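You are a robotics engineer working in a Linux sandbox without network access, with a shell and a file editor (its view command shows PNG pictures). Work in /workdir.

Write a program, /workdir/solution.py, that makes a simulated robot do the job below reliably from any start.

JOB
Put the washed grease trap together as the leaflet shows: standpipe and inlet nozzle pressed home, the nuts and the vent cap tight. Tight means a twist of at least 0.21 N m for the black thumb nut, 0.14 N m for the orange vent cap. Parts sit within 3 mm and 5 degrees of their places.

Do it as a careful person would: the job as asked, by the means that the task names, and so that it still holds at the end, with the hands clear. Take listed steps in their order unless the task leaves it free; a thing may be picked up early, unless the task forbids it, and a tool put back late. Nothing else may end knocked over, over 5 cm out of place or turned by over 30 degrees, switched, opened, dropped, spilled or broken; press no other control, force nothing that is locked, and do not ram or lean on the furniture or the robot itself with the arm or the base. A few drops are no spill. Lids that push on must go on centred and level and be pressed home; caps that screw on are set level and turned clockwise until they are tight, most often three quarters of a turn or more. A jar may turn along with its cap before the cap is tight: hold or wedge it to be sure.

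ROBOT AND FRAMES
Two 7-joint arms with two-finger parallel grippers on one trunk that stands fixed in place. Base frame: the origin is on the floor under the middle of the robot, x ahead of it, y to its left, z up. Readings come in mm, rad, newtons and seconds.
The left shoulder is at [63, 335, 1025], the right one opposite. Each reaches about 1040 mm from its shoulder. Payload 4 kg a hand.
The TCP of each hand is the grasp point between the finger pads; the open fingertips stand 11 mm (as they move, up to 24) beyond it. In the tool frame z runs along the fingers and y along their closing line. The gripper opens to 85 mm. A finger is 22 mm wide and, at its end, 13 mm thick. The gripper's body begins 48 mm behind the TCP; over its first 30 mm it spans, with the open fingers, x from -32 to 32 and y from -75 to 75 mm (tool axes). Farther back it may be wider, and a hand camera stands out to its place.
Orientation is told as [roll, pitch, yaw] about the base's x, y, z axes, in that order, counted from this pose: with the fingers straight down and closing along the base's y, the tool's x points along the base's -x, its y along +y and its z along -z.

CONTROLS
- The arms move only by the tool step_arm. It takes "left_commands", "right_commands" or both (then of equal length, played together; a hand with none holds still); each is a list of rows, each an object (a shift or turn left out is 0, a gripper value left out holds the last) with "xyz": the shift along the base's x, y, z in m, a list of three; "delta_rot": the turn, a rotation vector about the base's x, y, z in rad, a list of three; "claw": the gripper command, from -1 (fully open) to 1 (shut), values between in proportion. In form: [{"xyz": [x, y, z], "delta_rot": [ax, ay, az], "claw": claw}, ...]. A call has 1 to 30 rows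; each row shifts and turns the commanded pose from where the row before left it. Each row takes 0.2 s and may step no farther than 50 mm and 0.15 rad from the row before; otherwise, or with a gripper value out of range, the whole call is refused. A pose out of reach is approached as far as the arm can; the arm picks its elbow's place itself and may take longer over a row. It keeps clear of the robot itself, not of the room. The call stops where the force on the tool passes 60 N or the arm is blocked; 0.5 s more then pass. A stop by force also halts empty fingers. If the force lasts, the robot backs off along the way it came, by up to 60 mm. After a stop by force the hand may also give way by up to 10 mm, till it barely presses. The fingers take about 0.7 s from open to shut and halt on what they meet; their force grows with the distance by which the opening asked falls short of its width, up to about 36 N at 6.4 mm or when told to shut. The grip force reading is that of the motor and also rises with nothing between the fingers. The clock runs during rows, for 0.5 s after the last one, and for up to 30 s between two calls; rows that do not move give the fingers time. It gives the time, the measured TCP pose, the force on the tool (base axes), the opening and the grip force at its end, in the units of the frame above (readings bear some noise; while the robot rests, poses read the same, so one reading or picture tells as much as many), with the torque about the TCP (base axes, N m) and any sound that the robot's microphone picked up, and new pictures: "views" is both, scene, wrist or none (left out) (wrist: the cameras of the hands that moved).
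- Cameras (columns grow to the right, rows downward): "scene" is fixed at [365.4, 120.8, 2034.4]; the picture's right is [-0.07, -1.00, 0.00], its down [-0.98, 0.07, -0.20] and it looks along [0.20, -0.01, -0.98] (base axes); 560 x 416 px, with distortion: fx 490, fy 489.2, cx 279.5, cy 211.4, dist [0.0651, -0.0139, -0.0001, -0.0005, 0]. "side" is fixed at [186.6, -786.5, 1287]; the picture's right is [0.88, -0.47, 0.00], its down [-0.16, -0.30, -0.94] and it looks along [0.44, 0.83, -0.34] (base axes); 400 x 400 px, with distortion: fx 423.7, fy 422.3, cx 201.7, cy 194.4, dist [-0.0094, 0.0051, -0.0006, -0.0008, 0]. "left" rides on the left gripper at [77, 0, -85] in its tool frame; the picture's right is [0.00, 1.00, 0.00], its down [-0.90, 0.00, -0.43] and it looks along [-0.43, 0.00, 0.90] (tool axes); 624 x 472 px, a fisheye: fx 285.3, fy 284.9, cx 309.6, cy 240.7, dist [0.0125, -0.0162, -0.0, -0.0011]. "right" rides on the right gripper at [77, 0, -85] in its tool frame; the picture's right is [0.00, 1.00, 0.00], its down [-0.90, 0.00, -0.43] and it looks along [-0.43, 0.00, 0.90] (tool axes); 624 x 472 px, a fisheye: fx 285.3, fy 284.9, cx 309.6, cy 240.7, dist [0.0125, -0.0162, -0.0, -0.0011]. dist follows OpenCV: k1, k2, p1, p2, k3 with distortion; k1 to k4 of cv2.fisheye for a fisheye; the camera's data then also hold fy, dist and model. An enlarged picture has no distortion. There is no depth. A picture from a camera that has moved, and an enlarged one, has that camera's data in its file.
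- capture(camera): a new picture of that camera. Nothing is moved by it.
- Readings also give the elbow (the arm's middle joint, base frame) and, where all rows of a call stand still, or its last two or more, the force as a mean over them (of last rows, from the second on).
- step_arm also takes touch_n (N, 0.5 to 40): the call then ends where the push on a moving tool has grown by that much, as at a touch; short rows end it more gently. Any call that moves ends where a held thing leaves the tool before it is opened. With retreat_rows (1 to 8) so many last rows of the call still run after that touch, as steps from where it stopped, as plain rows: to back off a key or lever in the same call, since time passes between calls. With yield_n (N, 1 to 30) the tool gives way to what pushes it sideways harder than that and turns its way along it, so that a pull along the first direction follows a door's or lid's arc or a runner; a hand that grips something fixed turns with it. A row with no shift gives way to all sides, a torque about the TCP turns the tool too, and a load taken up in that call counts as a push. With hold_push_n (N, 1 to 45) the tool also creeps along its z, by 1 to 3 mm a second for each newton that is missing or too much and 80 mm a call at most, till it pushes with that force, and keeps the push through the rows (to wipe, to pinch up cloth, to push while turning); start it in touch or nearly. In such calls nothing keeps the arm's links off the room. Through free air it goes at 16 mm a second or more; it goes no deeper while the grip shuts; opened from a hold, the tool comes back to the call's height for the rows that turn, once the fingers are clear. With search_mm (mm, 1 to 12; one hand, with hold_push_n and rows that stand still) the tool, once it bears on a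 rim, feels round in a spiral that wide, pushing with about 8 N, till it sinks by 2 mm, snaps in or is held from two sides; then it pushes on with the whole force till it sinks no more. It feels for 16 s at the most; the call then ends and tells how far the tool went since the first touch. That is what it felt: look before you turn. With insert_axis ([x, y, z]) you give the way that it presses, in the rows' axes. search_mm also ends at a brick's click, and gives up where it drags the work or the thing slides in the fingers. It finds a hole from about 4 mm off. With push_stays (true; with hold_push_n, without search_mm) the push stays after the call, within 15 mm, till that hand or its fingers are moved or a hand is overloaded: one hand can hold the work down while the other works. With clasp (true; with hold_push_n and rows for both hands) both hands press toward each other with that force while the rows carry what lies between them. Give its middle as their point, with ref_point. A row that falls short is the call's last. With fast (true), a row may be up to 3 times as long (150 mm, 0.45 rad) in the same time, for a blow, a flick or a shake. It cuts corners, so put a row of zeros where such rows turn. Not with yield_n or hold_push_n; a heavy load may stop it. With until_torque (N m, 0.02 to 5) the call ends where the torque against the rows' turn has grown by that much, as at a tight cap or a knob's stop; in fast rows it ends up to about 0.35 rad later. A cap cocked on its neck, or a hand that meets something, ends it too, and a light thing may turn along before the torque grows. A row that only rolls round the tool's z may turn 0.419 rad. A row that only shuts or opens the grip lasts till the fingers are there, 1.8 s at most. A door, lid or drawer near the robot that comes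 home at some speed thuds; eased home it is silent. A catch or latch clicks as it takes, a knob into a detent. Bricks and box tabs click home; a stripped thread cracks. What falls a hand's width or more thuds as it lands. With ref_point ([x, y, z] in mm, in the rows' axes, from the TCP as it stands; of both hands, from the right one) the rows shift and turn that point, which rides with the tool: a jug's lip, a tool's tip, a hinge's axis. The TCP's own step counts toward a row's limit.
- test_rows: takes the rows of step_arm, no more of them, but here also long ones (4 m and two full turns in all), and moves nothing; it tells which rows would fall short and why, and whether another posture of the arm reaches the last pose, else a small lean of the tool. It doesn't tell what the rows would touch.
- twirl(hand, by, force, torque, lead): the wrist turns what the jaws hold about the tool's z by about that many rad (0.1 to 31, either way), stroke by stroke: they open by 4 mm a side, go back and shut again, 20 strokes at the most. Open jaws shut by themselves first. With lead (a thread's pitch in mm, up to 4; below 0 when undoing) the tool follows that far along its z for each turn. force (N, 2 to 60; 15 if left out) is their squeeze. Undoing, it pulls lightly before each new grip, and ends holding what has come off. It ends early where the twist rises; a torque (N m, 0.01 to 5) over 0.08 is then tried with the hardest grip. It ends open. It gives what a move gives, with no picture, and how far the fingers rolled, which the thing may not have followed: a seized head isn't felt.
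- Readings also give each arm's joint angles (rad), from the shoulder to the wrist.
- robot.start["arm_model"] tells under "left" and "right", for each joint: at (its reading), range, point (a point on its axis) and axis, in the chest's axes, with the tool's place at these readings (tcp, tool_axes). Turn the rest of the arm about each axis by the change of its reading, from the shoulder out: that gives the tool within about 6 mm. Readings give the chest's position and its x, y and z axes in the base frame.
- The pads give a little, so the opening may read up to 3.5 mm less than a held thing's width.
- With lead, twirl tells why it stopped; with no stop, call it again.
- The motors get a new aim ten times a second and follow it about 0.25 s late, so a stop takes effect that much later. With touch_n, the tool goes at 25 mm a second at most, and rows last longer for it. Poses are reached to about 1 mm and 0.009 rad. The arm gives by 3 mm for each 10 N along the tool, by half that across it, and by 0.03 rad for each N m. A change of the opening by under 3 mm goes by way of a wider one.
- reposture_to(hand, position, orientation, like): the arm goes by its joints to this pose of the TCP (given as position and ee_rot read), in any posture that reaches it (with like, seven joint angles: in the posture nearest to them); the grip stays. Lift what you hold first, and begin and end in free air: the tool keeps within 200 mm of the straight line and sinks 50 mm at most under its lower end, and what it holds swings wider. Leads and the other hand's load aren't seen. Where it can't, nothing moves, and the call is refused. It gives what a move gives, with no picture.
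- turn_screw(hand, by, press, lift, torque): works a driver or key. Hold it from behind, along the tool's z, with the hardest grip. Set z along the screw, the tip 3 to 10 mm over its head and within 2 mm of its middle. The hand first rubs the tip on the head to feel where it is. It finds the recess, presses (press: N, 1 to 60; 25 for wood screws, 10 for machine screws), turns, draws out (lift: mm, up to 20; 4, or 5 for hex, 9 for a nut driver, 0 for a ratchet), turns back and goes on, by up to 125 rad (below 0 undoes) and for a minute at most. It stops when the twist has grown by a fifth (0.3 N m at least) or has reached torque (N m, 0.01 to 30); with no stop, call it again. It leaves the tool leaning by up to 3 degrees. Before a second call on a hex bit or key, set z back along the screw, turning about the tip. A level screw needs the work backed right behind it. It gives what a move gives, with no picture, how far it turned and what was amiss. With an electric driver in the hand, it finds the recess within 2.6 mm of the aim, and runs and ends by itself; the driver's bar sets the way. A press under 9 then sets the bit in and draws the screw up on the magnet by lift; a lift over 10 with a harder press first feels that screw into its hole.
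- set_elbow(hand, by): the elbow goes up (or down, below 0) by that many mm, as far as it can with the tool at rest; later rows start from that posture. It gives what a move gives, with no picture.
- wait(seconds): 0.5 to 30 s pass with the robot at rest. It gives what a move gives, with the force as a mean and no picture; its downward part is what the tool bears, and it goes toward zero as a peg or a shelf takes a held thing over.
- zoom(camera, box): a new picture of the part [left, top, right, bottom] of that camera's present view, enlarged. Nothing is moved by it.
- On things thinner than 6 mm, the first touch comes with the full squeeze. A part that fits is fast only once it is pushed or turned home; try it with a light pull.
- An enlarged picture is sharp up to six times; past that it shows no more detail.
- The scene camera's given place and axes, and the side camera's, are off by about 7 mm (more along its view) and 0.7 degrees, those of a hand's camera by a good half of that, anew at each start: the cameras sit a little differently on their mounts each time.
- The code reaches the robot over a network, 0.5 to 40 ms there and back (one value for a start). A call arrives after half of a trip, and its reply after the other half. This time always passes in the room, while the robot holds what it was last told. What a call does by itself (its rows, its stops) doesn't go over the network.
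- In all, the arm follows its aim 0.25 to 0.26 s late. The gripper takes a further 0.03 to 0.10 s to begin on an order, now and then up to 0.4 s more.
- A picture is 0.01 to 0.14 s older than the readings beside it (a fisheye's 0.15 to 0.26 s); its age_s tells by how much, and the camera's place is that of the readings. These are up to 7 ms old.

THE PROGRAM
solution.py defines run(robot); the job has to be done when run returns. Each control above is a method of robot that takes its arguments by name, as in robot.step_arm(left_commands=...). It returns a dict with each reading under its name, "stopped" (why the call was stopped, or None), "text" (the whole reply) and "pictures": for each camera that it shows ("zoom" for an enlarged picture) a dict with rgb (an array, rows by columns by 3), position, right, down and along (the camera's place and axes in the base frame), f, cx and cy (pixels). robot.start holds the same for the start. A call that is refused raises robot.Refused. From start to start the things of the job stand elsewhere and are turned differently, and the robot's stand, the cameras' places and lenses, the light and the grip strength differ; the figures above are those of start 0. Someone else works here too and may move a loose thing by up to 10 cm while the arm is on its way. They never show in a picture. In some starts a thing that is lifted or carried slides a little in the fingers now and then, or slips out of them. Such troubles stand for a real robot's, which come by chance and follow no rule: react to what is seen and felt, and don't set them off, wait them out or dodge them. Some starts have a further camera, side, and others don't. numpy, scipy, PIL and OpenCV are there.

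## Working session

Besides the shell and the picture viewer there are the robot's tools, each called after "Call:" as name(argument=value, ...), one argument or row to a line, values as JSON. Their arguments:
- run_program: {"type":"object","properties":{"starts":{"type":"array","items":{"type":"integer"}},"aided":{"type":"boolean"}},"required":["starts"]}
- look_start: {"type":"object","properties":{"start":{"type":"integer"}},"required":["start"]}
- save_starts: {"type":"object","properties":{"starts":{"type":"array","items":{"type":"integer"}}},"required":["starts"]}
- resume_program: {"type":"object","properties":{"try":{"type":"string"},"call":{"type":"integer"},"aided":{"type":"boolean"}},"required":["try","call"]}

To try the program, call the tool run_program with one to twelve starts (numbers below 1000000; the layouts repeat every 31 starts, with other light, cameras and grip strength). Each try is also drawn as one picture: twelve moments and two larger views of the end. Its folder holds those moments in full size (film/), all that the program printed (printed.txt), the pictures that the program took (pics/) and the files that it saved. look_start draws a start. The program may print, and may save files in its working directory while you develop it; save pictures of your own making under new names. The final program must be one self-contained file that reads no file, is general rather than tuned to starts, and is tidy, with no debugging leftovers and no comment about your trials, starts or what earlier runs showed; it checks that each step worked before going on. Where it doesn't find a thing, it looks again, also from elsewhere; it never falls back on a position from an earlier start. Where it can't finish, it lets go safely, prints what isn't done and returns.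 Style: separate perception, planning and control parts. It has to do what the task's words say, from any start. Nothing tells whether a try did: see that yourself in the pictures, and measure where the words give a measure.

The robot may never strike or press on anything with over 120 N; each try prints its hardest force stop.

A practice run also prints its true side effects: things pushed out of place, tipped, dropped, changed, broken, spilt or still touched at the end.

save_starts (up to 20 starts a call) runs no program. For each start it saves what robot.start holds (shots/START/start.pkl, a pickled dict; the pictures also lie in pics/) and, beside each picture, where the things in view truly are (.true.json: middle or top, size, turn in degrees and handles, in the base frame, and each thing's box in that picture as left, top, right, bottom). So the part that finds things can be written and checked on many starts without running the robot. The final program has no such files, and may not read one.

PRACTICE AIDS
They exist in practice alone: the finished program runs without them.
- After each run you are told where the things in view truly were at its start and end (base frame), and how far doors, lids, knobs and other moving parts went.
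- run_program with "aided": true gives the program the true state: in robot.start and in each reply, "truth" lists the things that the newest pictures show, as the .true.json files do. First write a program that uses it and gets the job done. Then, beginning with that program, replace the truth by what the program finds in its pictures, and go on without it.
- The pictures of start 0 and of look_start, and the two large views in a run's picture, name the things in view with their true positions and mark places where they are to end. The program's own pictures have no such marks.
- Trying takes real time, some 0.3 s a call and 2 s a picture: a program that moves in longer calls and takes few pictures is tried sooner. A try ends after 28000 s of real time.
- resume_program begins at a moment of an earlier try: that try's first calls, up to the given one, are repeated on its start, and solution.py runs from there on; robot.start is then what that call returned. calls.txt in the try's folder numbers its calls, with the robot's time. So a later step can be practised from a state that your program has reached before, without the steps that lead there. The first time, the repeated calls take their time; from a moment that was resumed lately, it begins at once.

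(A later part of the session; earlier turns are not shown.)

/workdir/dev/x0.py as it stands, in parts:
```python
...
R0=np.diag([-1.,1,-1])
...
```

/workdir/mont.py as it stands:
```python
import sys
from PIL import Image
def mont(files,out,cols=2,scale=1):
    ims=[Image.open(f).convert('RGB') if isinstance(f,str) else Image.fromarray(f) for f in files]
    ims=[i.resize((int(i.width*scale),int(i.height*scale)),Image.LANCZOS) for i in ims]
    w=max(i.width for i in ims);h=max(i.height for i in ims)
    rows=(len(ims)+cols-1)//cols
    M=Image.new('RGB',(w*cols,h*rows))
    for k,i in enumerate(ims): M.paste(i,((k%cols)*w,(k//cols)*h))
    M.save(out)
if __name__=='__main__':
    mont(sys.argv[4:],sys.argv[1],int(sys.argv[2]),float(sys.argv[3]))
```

View /workdir/v/a.png

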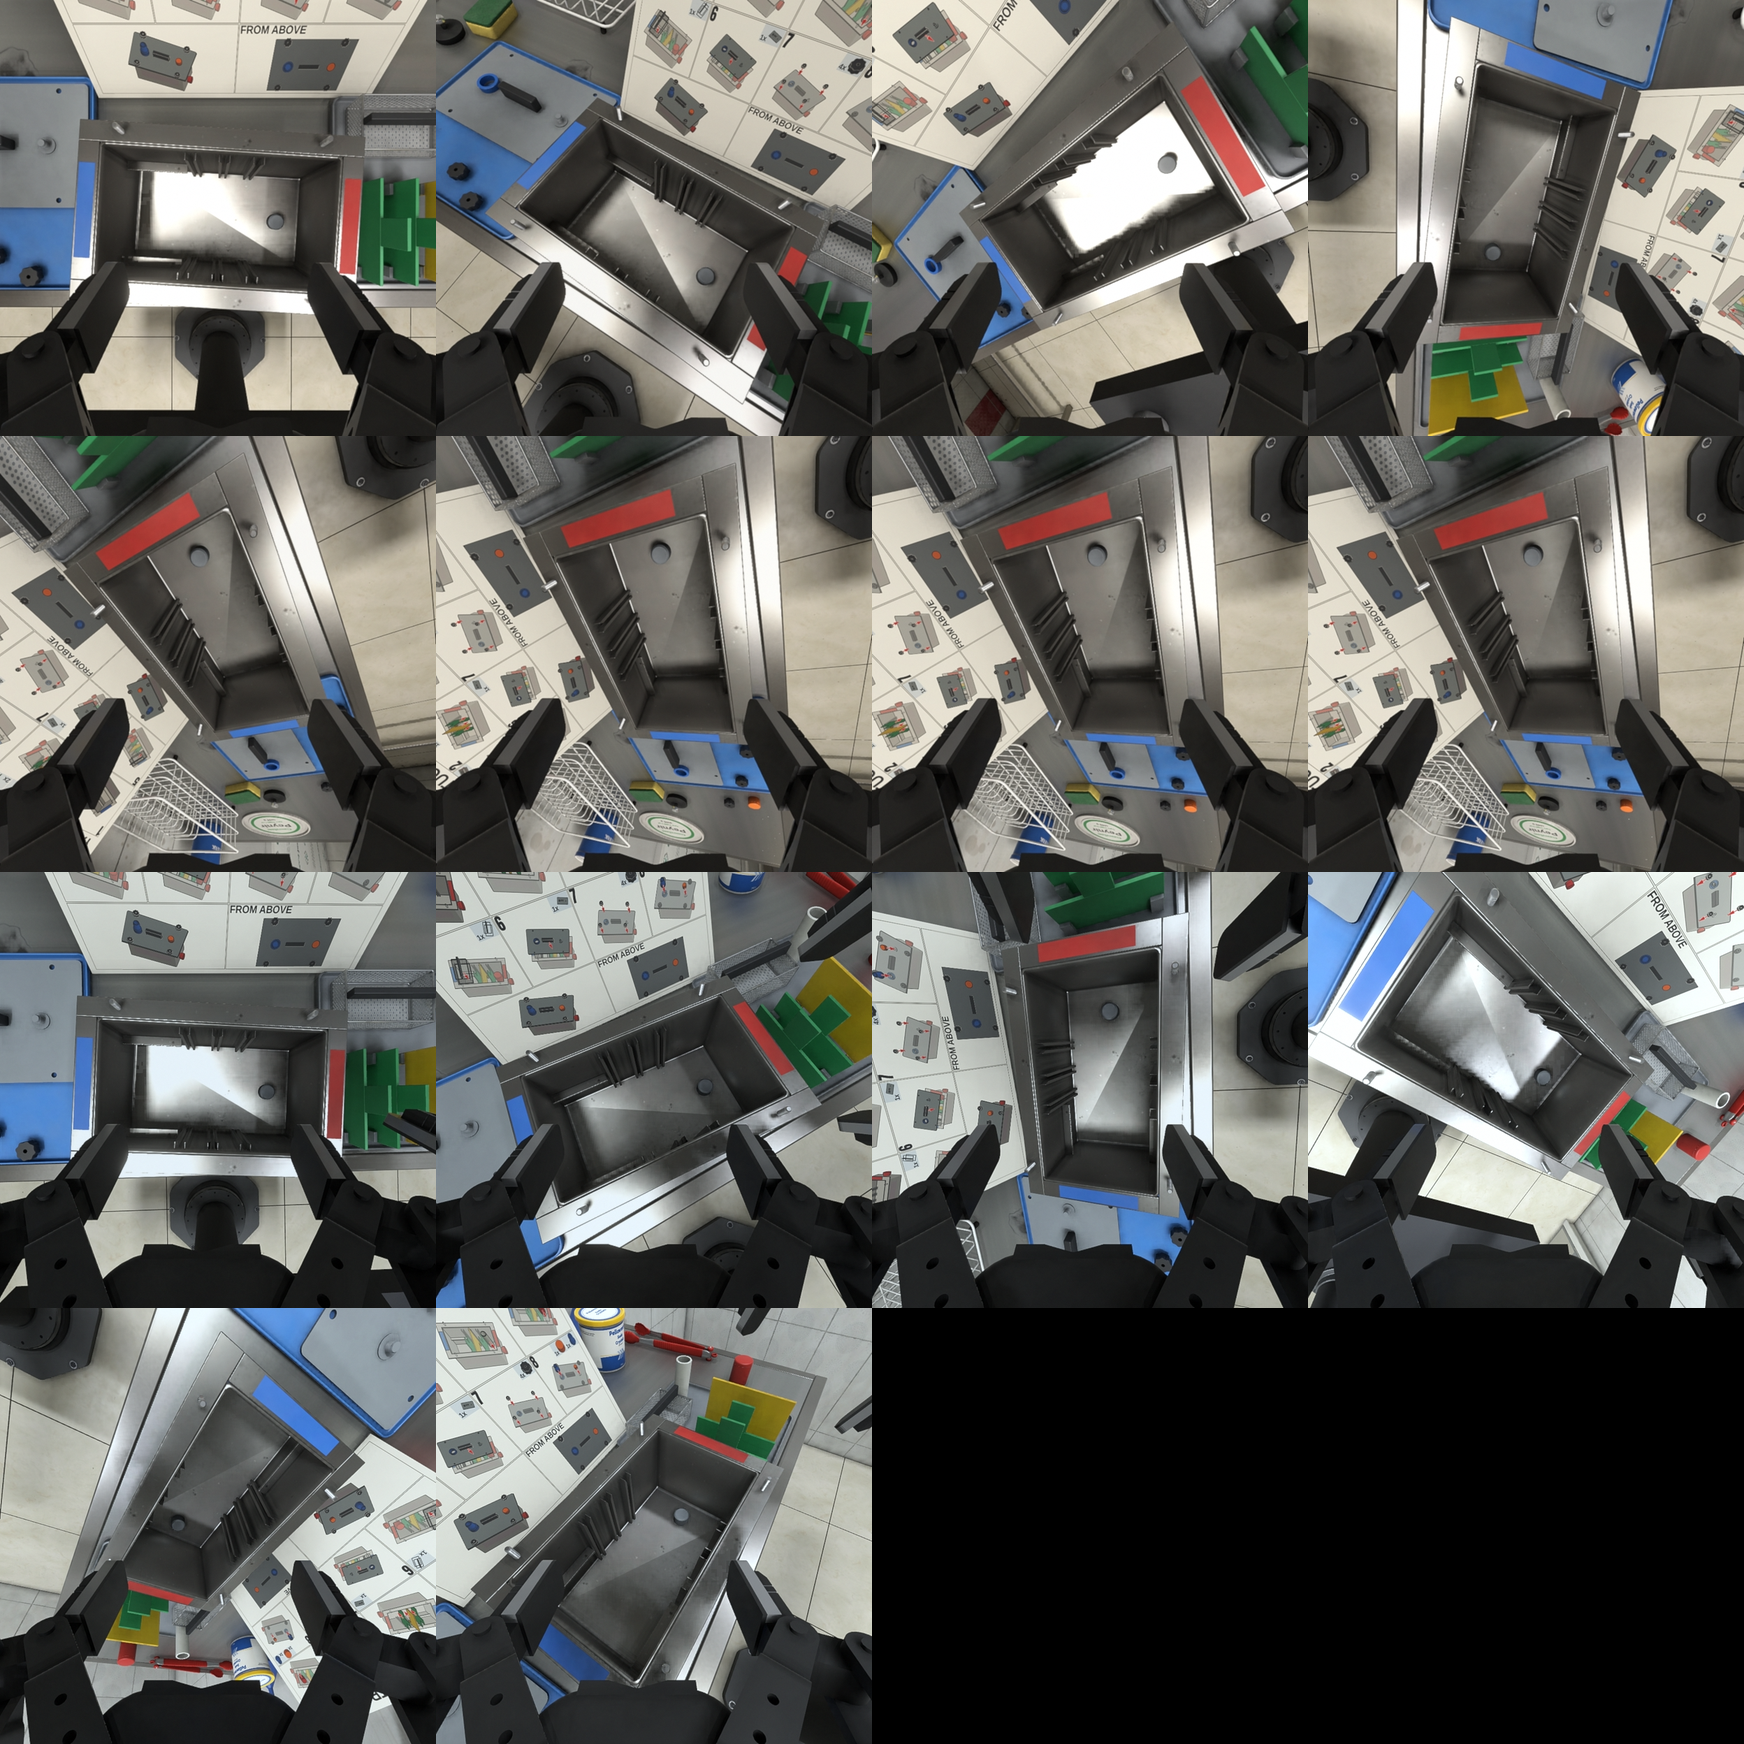

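View /workdir/v/b.png

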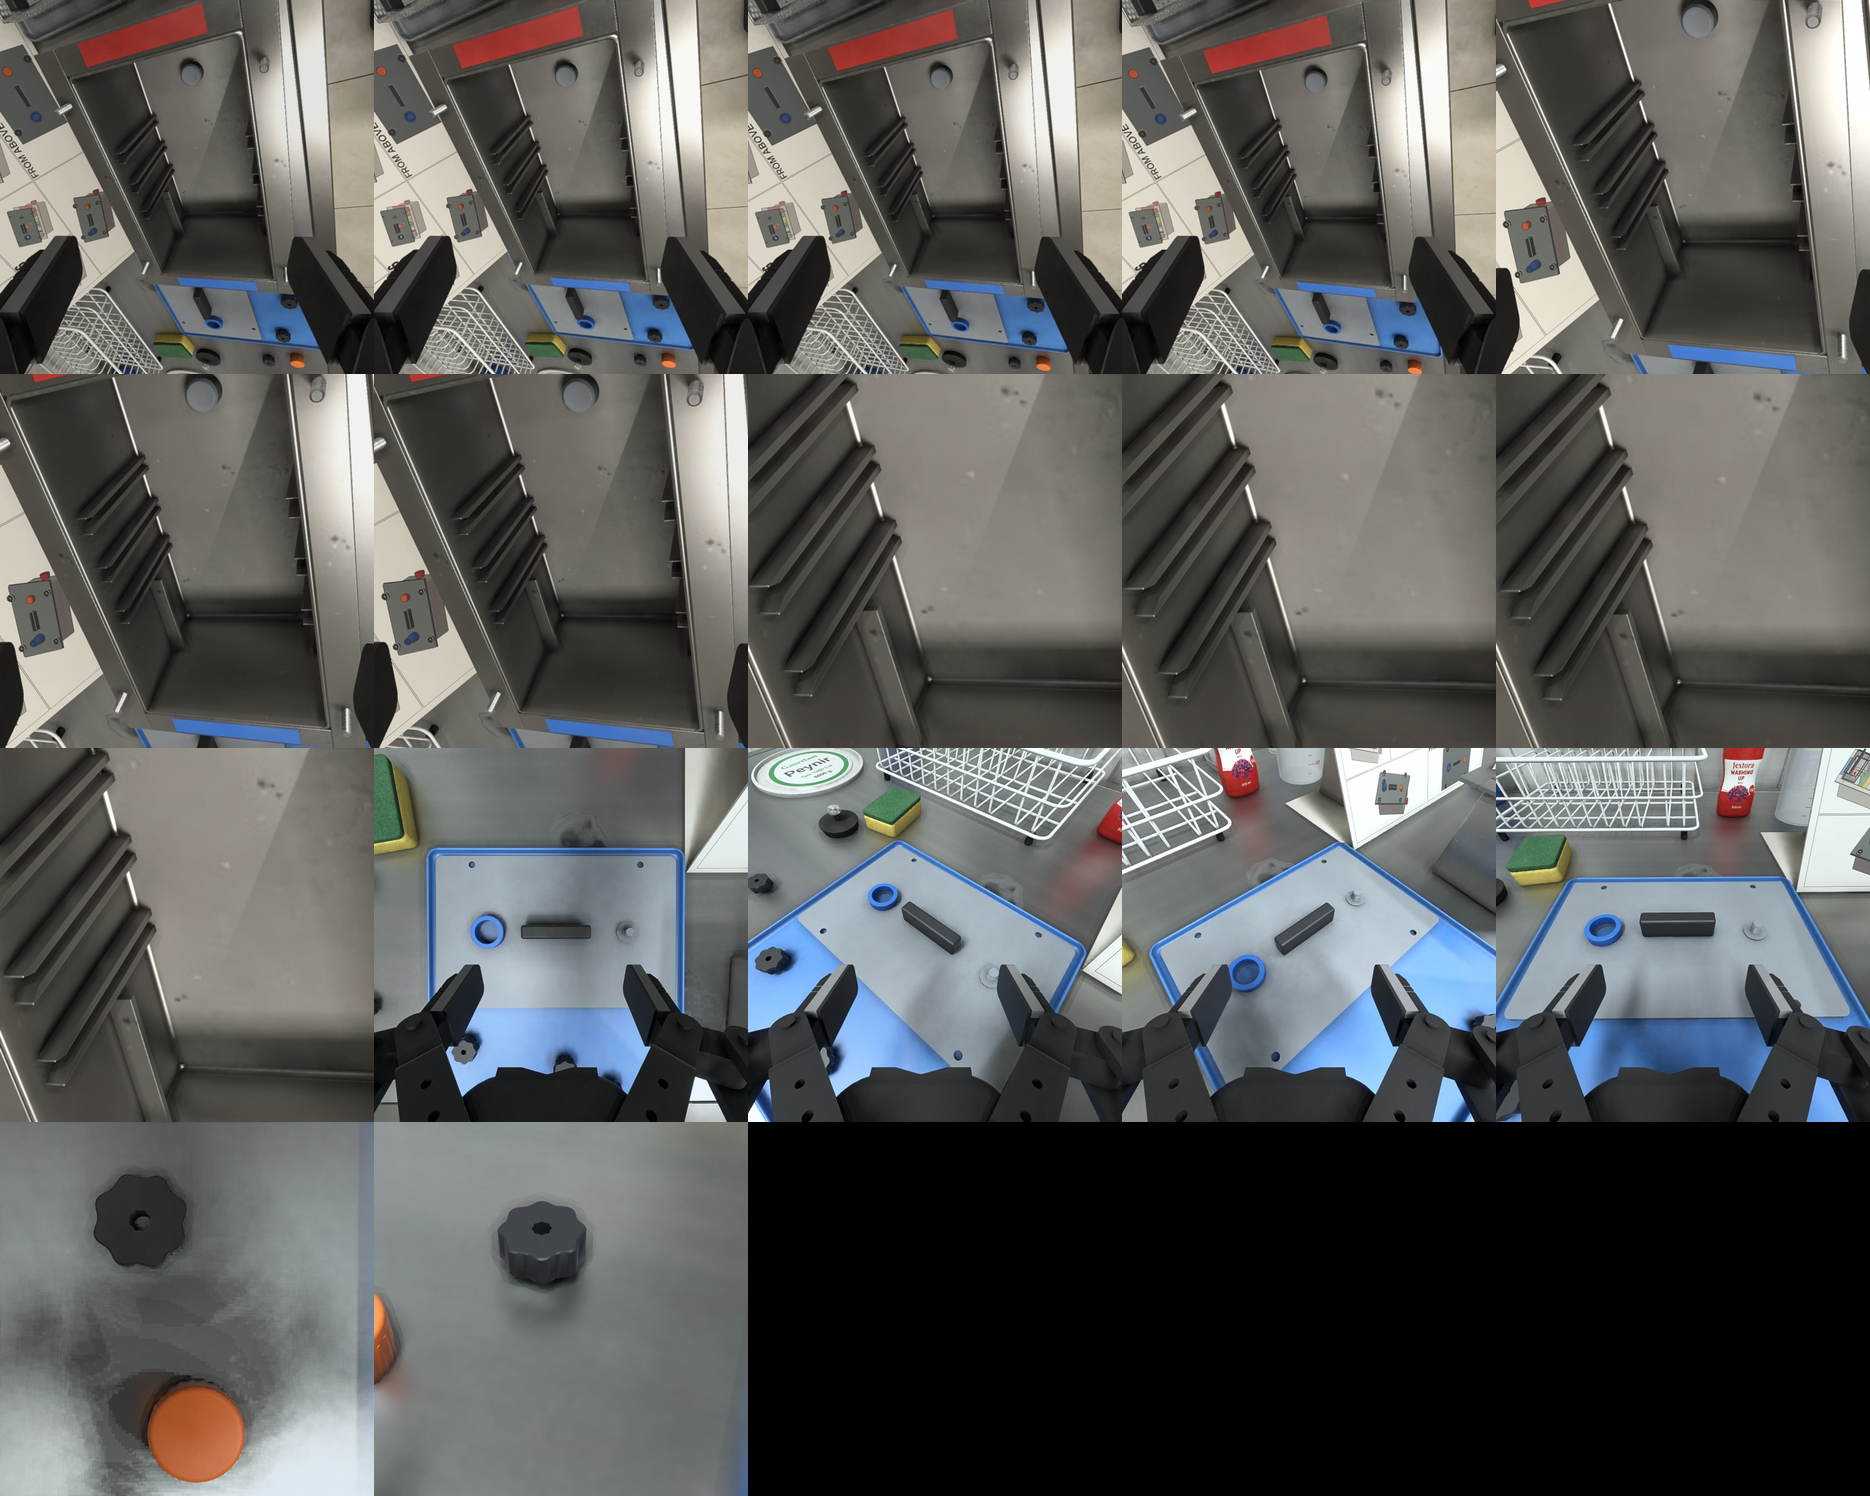

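```bash
cd /workdir; cat > dev/m0.py <<'E'
import pickle,numpy as np,cv2
from scipy.spatial.transform import Rotation as Rot
from scipy.optimize import least_squares
from scipy.ndimage import map_coordinates,gaussian_filter1d
def rv(v): return Rot.from_rotvec(v).as_matrix()
class V:
    def __init__(s,l):
        p=l['pic']; s.pic=p; s.h=l['hand']; s.rgb=p['rgb'].astype(np.float32)
        s.R0=np.array([p['right'],p['down'],p['along']]).T; s.p0=np.array(p['position']); s.fix(np.zeros(6))
    def fix(s,d):
        s.R=s.R0@rv(d[3:]/300); s.p=s.p0+s.R0@d[:3]
    def proj(s,X):
        c=(X-s.p)@s.R; p=s.pic
        return np.stack([p['cx']+p['f']*c[...,0]/c[...,2],p['cy']+p['f']*c[...,1]/c[...,2]],-1)
    def ray(s,uv):
        p=s.pic; d=np.array([(uv[0]-p['cx'])/p['f'],(uv[1]-p['cy'])/p['f'],1]); d=s.R@d; return d/np.linalg.norm(d)
def search(img,uv,n,rng):
    t=np.arange(-rng-2,rng+2.01,.5)
    P=uv[:,None]+t[None,:,None]*n[:,None]
    v=map_coordinates(img,[P[...,1],P[...,0]],order=1,mode='nearest')
    g=-gaussian_filter1d(v,1.5,axis=1,order=1)*2
    k=np.argmax(g[:,3:-3],1)+3; i=np.arange(len(k))
    a,b,c=g[i,k-1],g[i,k],g[i,k+1]
    off=t[k]+.25*(a-c)/np.minimum(a-2*b+c,-1e-6)
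    ok=(uv>5).all(1)&(uv<618).all(1)
    return off,b*ok,v[i,np.minimum(k+6,len(t)-1)]
def tankpts(dim):
    P=[];N=[];C=[]
    for sg,ch in((1,0),(-1,2)):
        x0,x1,w,z=dim[:4]
        for t in np.linspace(-.92,.92,24):
            P+= [[sg*x0,t*w,z],[sg*x1,t*w,z]];N+=[[-sg,0,0],[sg,0,0]];C+=[ch,ch]
        for t in np.linspace(.2,.8,7):
            x=sg*(x0+t*(x1-x0)); P+=[[x,w,z],[x,-w,z]];N+=[[0,1,0],[0,-1,0]];C+=[ch,ch]
    return np.array(P,float),np.array(N,float),np.array(C)
def world(P,t): return P@rv([0,0,t[2]/150]).T+[t[0],t[1],840]
def calib(L,idx,x=None):
    Vs=[V(L[i]) for i in idx]
    x=np.r_[599,16,np.radians(-93)*150,130,146,45,126,np.zeros(12)]
    def setx(x):
        for v in Vs: v.fix(x[7:13] if v.h=='right' else x[13:19])
    for rng in (14,8,4,2,2):
        setx(x); P,N,C=tankpts(x[3:7]); M=[]
        for v in Vs:
            uv=v.proj(world(P,x)); n=v.proj(world(P+N*.1,x))-uv
            T=np.cross(N,[0,0,1]); tt=v.proj(world(P+T*.1,x))-uv; tt/=np.linalg.norm(tt,axis=1)[:,None]
            n-=tt*(n*tt).sum(1)[:,None]; n/=np.linalg.norm(n,axis=1)[:,None]
            off=np.zeros(len(P));st=off.copy()
            for ch in(0,2):
                img=v.rgb[...,ch]*1.5-v.rgb.sum(2)/2
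                off[C==ch],st[C==ch],_=search(img,uv[C==ch],n[C==ch],rng)
            M.append((uv+off[:,None]*n,n,st>12))
        def res(x,split=False):
            setx(x); W=world(tankpts(x[3:7])[0],x)
            r=[((v.proj(W)-m)*n).sum(1)[ok] for v,(m,n,ok) in zip(Vs,M)]
            return r if split else np.r_[np.concatenate(r),x[7:]*.02]
        x=least_squares(res,x,loss='cauchy',f_scale=max(.3,rng/8)).x
    print(np.round(x,2),np.degrees(x[2]/150)); print([(len(r),round(float(np.median(abs(r))),2)) for r in res(x,True)])
    return x
if __name__=='__main__':
    L=pickle.load(open('runs/005_start1/log.pkl','rb'))
    calib(L,[0,1,2,3,4,5]);calib(L,list(range(19,25)))
    x=calib(L,[0,1,2,3,4,5]+list(range(19,25))); np.save('dev/x5.npy',x)
E
python3 dev/m0.py
```

```text
[ 5.9998e+02  1.5580e+01 -2.4545e+02  1.3260e+02  1.4993e+02  5.0690e+01
  1.2571e+02 -4.0000e-01  1.4300e+00  6.4800e+00  8.0000e-01 -4.3000e-01
  4.9000e-01  0.0000e+00  0.0000e+00  0.0000e+00  0.0000e+00  0.0000e+00
  0.0000e+00] -93.75606403166034
[(124, 0.18), (96, 0.19), (115, 0.16), (124, 0.17), (122, 0.19), (122, 0.15)]
[ 5.9946e+02  1.6150e+01 -2.4473e+02  1.3105e+02  1.4818e+02  5.0090e+01
  1.2531e+02  0.0000e+00  0.0000e+00  0.0000e+00  0.0000e+00  0.0000e+00
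 -0.0000e+00  4.5800e+00  3.8600e+00 -1.4900e+00 -6.3000e-01  2.1000e-01
 -1.2000e-01] -93.48109932990337
[(124, 0.2), (92, 0.06), (124, 0.07), (124, 0.16), (122, 0.12), (90, 0.17)]
[ 6.0002e+02  1.5830e+01 -2.4531e+02  1.3258e+02  1.4989e+02  5.0590e+01
  1.2479e+02 -2.2000e-01  1.5100e+00  7.3900e+00  1.1700e+00 -6.2000e-01
  3.1000e-01  4.6100e+00  3.1100e+00 -3.8500e+00 -1.2300e+00  3.4000e-01
  1.0400e+00] -93.70062140312454
[(124, 0.34), (96, 0.33), (115, 0.16), (124, 0.23), (122, 0.19), (122, 0.19), (124, 0.3), (92, 0.14), (124, 0.56), (124, 0.17), (122, 0.21), (90, 0.15)]
```

```bash
cd /workdir; cat > dev/m1.py <<'E'
import sys; sys.path.insert(0,'dev')
from m0 import *
np.set_printoptions(suppress=True,linewidth=150)
L=pickle.load(open('runs/005_start1/log.pkl','rb'))
x=calib(L,list(range(19,25)))
def ortho(v,x,z,xr,yr,s=5):
    X,Y=np.meshgrid(np.arange(xr[0],xr[1],1/s),np.arange(yr[1],yr[0],-1/s))
    uv=v.proj(world(np.stack([X,Y,X*0+z],-1),x)).astype(np.float32)
    im=cv2.remap(v.rgb,uv[...,0],uv[...,1],cv2.INTER_CUBIC)
    im=np.clip(255*(np.clip(im,0,255)/255)**.7,0,255).astype(np.uint8).copy()
    for gx in range(int(np.ceil(xr[0]/10))*10,xr[1],10):
        u=int((gx-xr[0])*s); cv2.putText(im,str(gx),(u-8,12),0,.35,(255,255,0))
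        for gy in range(int(np.ceil(yr[0]/10))*10,yr[1],10):
            w=int((yr[1]-gy)*s); cv2.drawMarker(im,(u,w),(0,255,0),cv2.MARKER_CROSS,5); cv2.putText(im,str(gy),(0,w+4),0,.35,(255,255,0))
    return im
if __name__=='__main__':
    import mont
    ims=[]
    for i in (19,21):
        v=V(L[i]); v.fix(x[13:19]); ims.append(ortho(v,x,125.3,(-160,160),(-100,100),3.4))
    mont.mont(ims,'v/a.png',1)
E
PYTHONPATH=. python3 dev/m1.py
```

```text
Traceback (most recent call last):
  File "/workdir/dev/m1.py", line 2, in <module>
    from m0 import *
  File "/workdir/dev/m0.py", line 1, in <module>
    import pickle,numpy as np,cv2
ModuleNotFoundError: No module named 'cv2'
```

View /workdir/v/a.png

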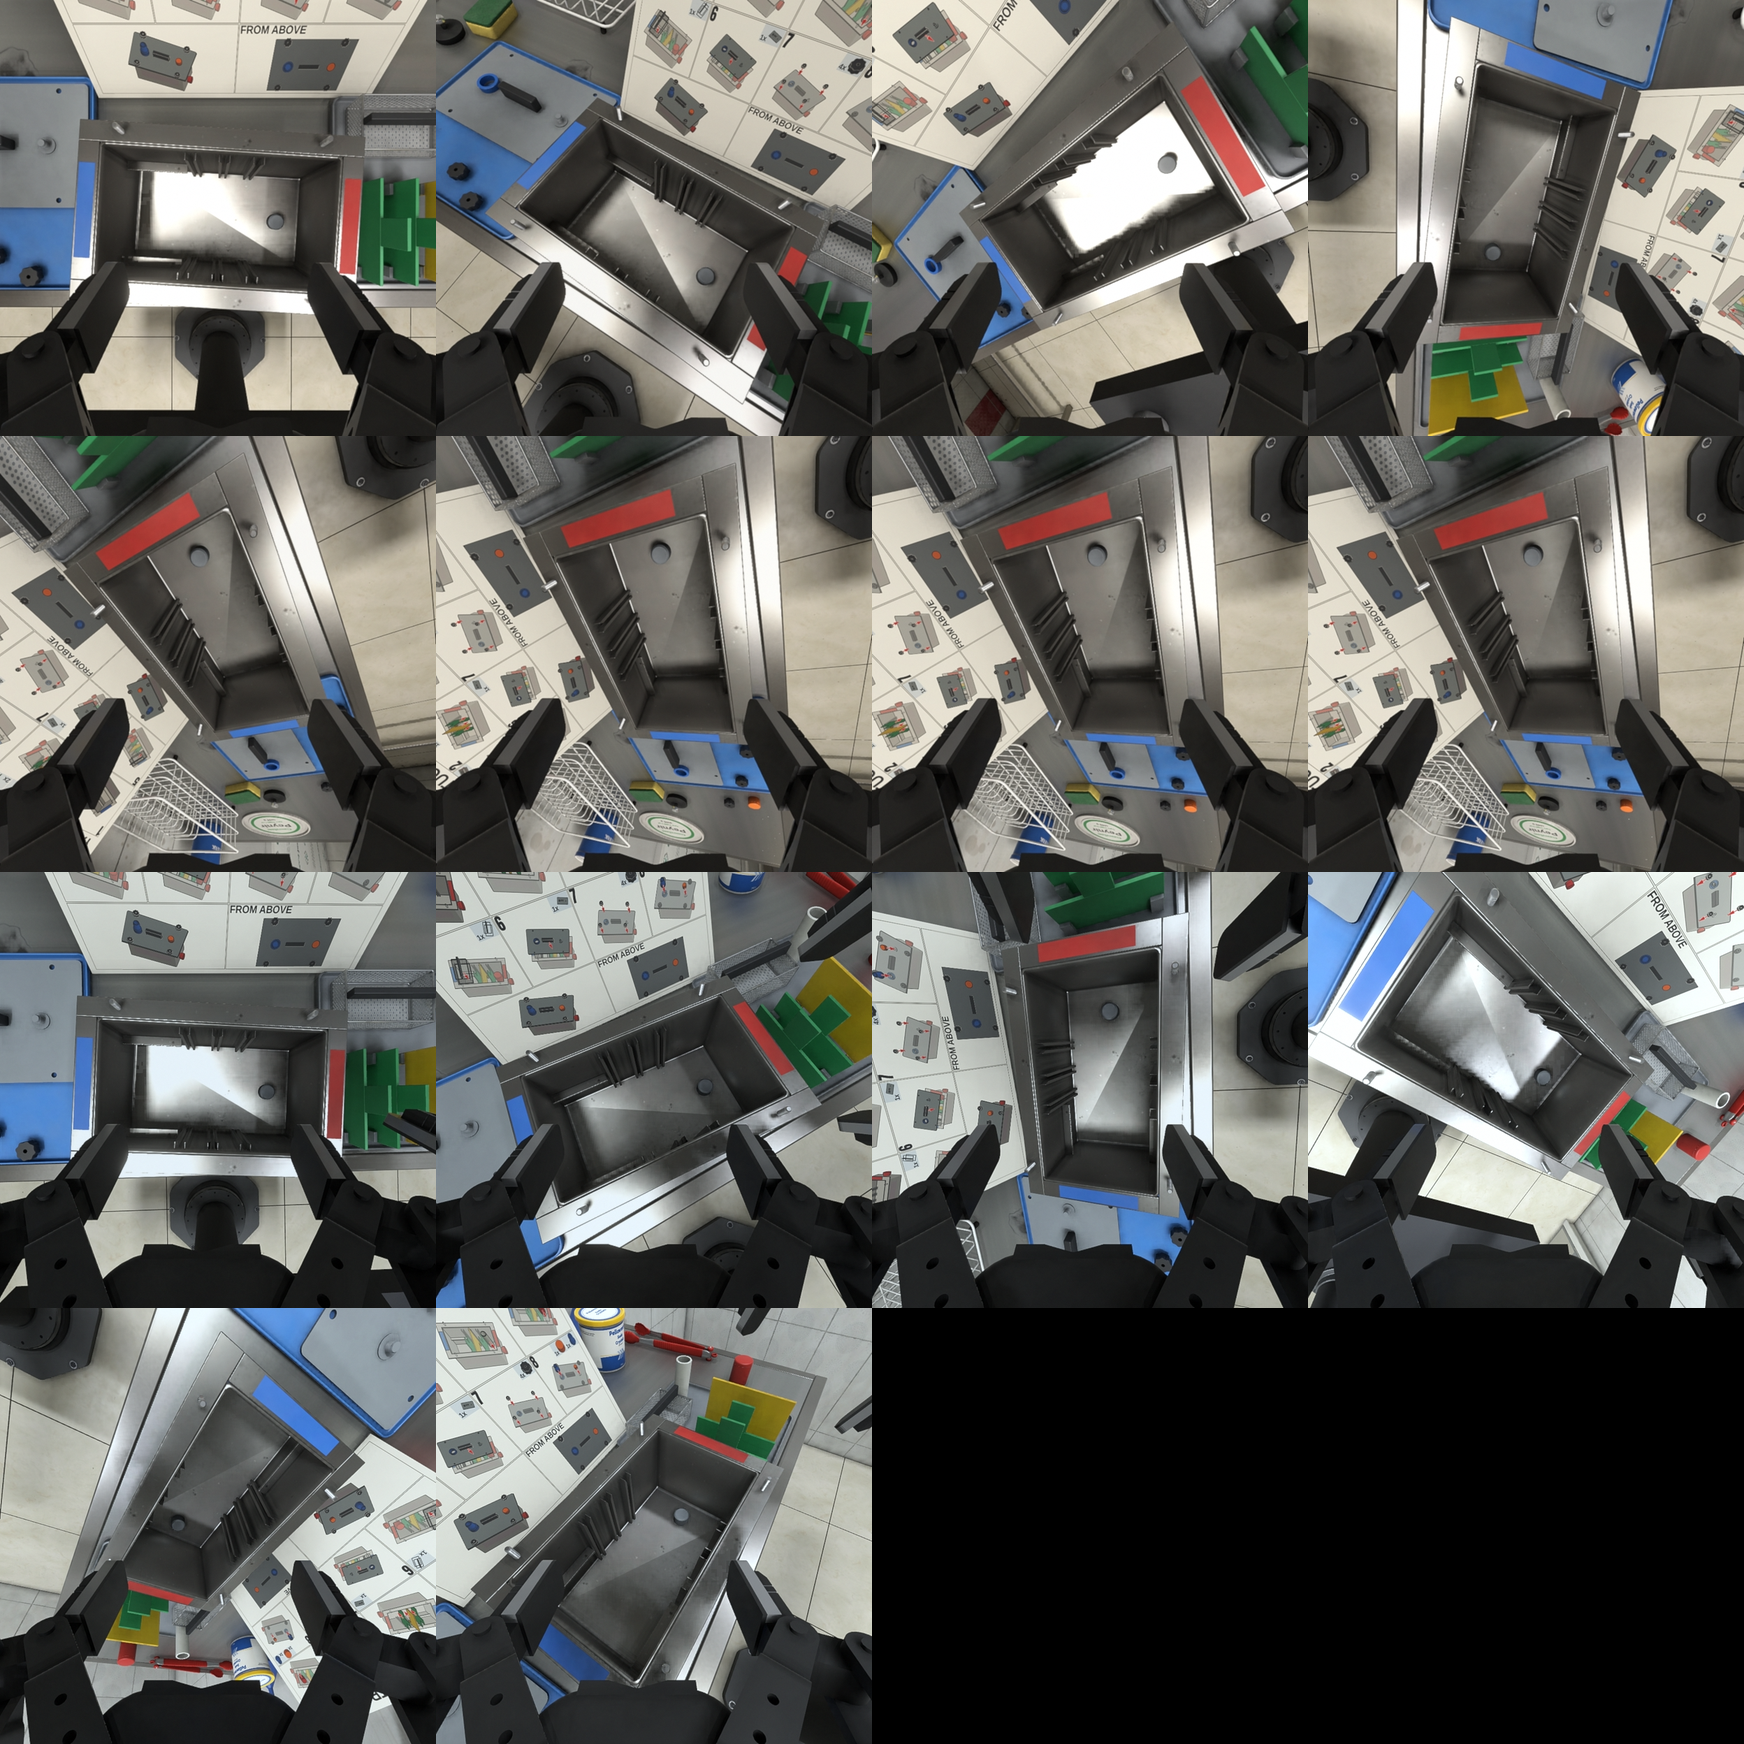

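```bash
cd /workdir; cp mont.py dev/; rm v/a.png; python3 dev/m1.py
```

```text
[ 599.46   16.15 -244.73  131.05  148.18   50.09  125.31    0.      0.      0.      0.      0.     -0.      4.58    3.86   -1.49   -0.63    0.21
   -0.12] -93.48109932990337
[(124, 0.2), (92, 0.06), (124, 0.07), (124, 0.16), (122, 0.12), (90, 0.17)]
```

View /workdir/v/a.png

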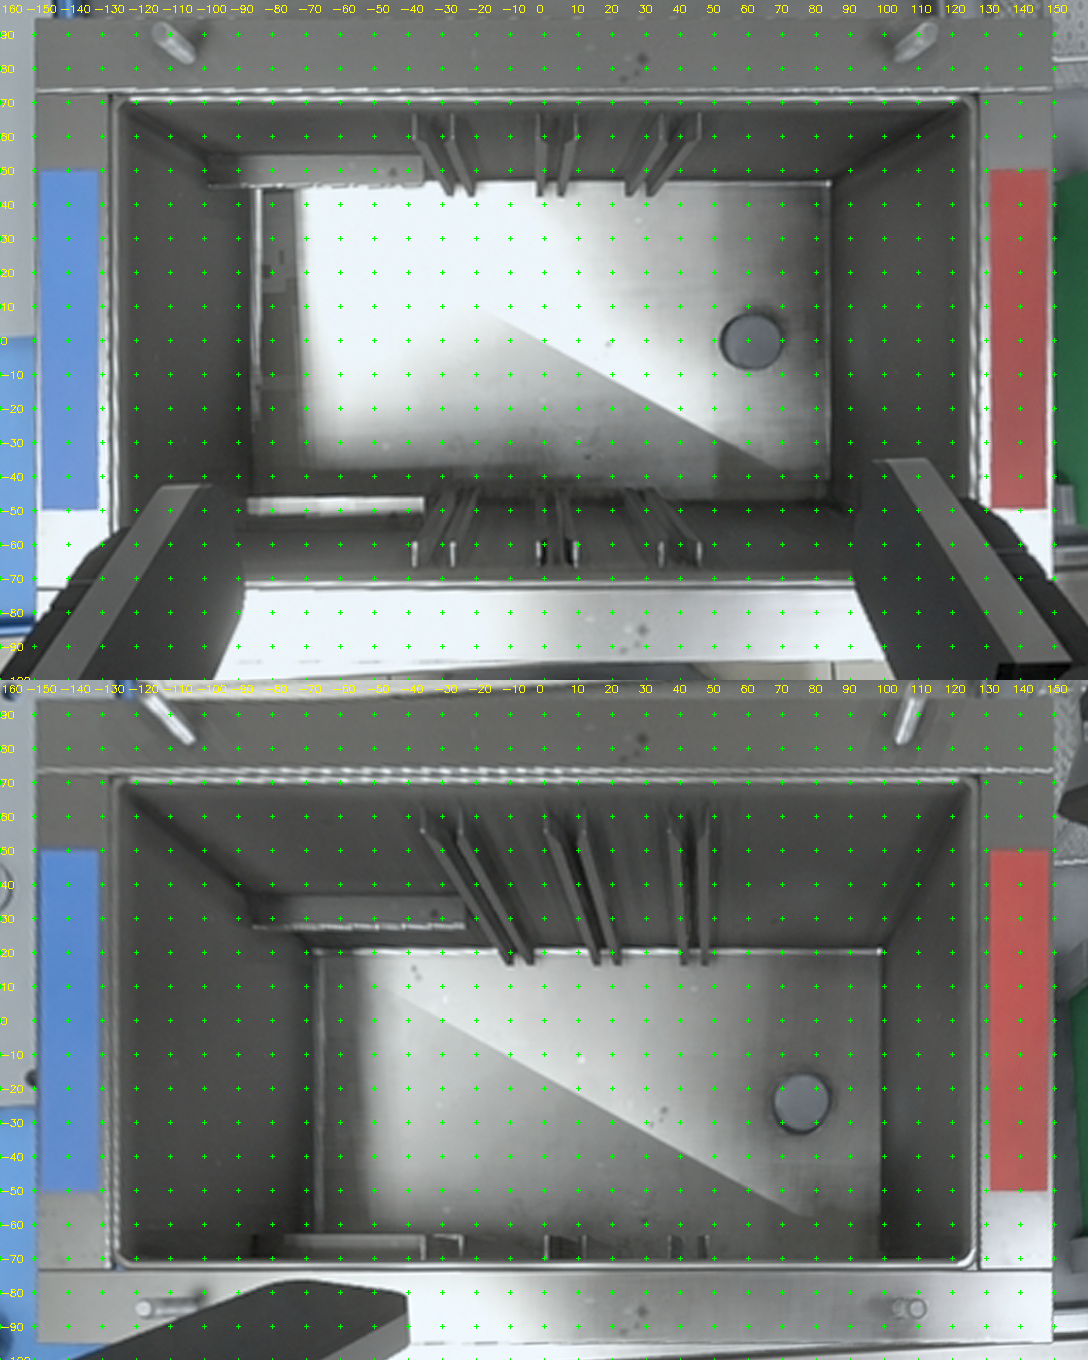

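```bash
cd /workdir; cat > dev/m2.py <<'E'
import sys; sys.path.insert(0,'dev')
from m1 import *
import mont
def vv(i):
    v=V(L[i]); v.fix(x[13:19]); return v
ims=[]
for i in (19,21,22,24): ims.append(ortho(vv(i),x,112,(-50,55),(50,80),4.5))
for i in (19,21,22,23): ims.append(ortho(vv(i),x,15,(35,140),(-15,15),4.5))
for i in (19,21,22,24): ims.append(ortho(vv(i),x,50,(-130,-25),(48,78),4.5))
for i in (19,21,22,24): ims.append(ortho(vv(i),x,3,(-50,55),(50,80),4.5))
for i in (19,20,21,24): ims.append(ortho(vv(i),x,144,(-150,-45),(-98,-68),4.5))
mont.mont(ims,'v/a.png',4)
lid=np.array([710,365,-np.pi/2*150])
ims=[]
for i in (25,26,28): ims.append(ortho(vv(i),lid,8,(-155,155),(-100,100),2))
for i in (25,26,28): ims.append(ortho(vv(i),lid,18,(-110,100),(-30,30),3))
for i in (25,26,28): ims.append(ortho(vv(i),lid,35,(-110,100),(-30,30),3))
a=np.hstack(ims[:3]);b=np.hstack(ims[3:6])[:,:a.shape[1]];c=np.hstack(ims[6:])[:,:a.shape[1]]
cv2.imwrite('v/b.png',np.vstack([a,b,c])[...,::-1])
E
python3 dev/m2.py
```

```text
[ 599.46   16.15 -244.73  131.05  148.18   50.09  125.31    0.      0.      0.      0.      0.     -0.      4.58    3.86   -1.49   -0.63    0.21
   -0.12] -93.48109932990337
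[(124, 0.2), (92, 0.06), (124, 0.07), (124, 0.16), (122, 0.12), (90, 0.17)]
```

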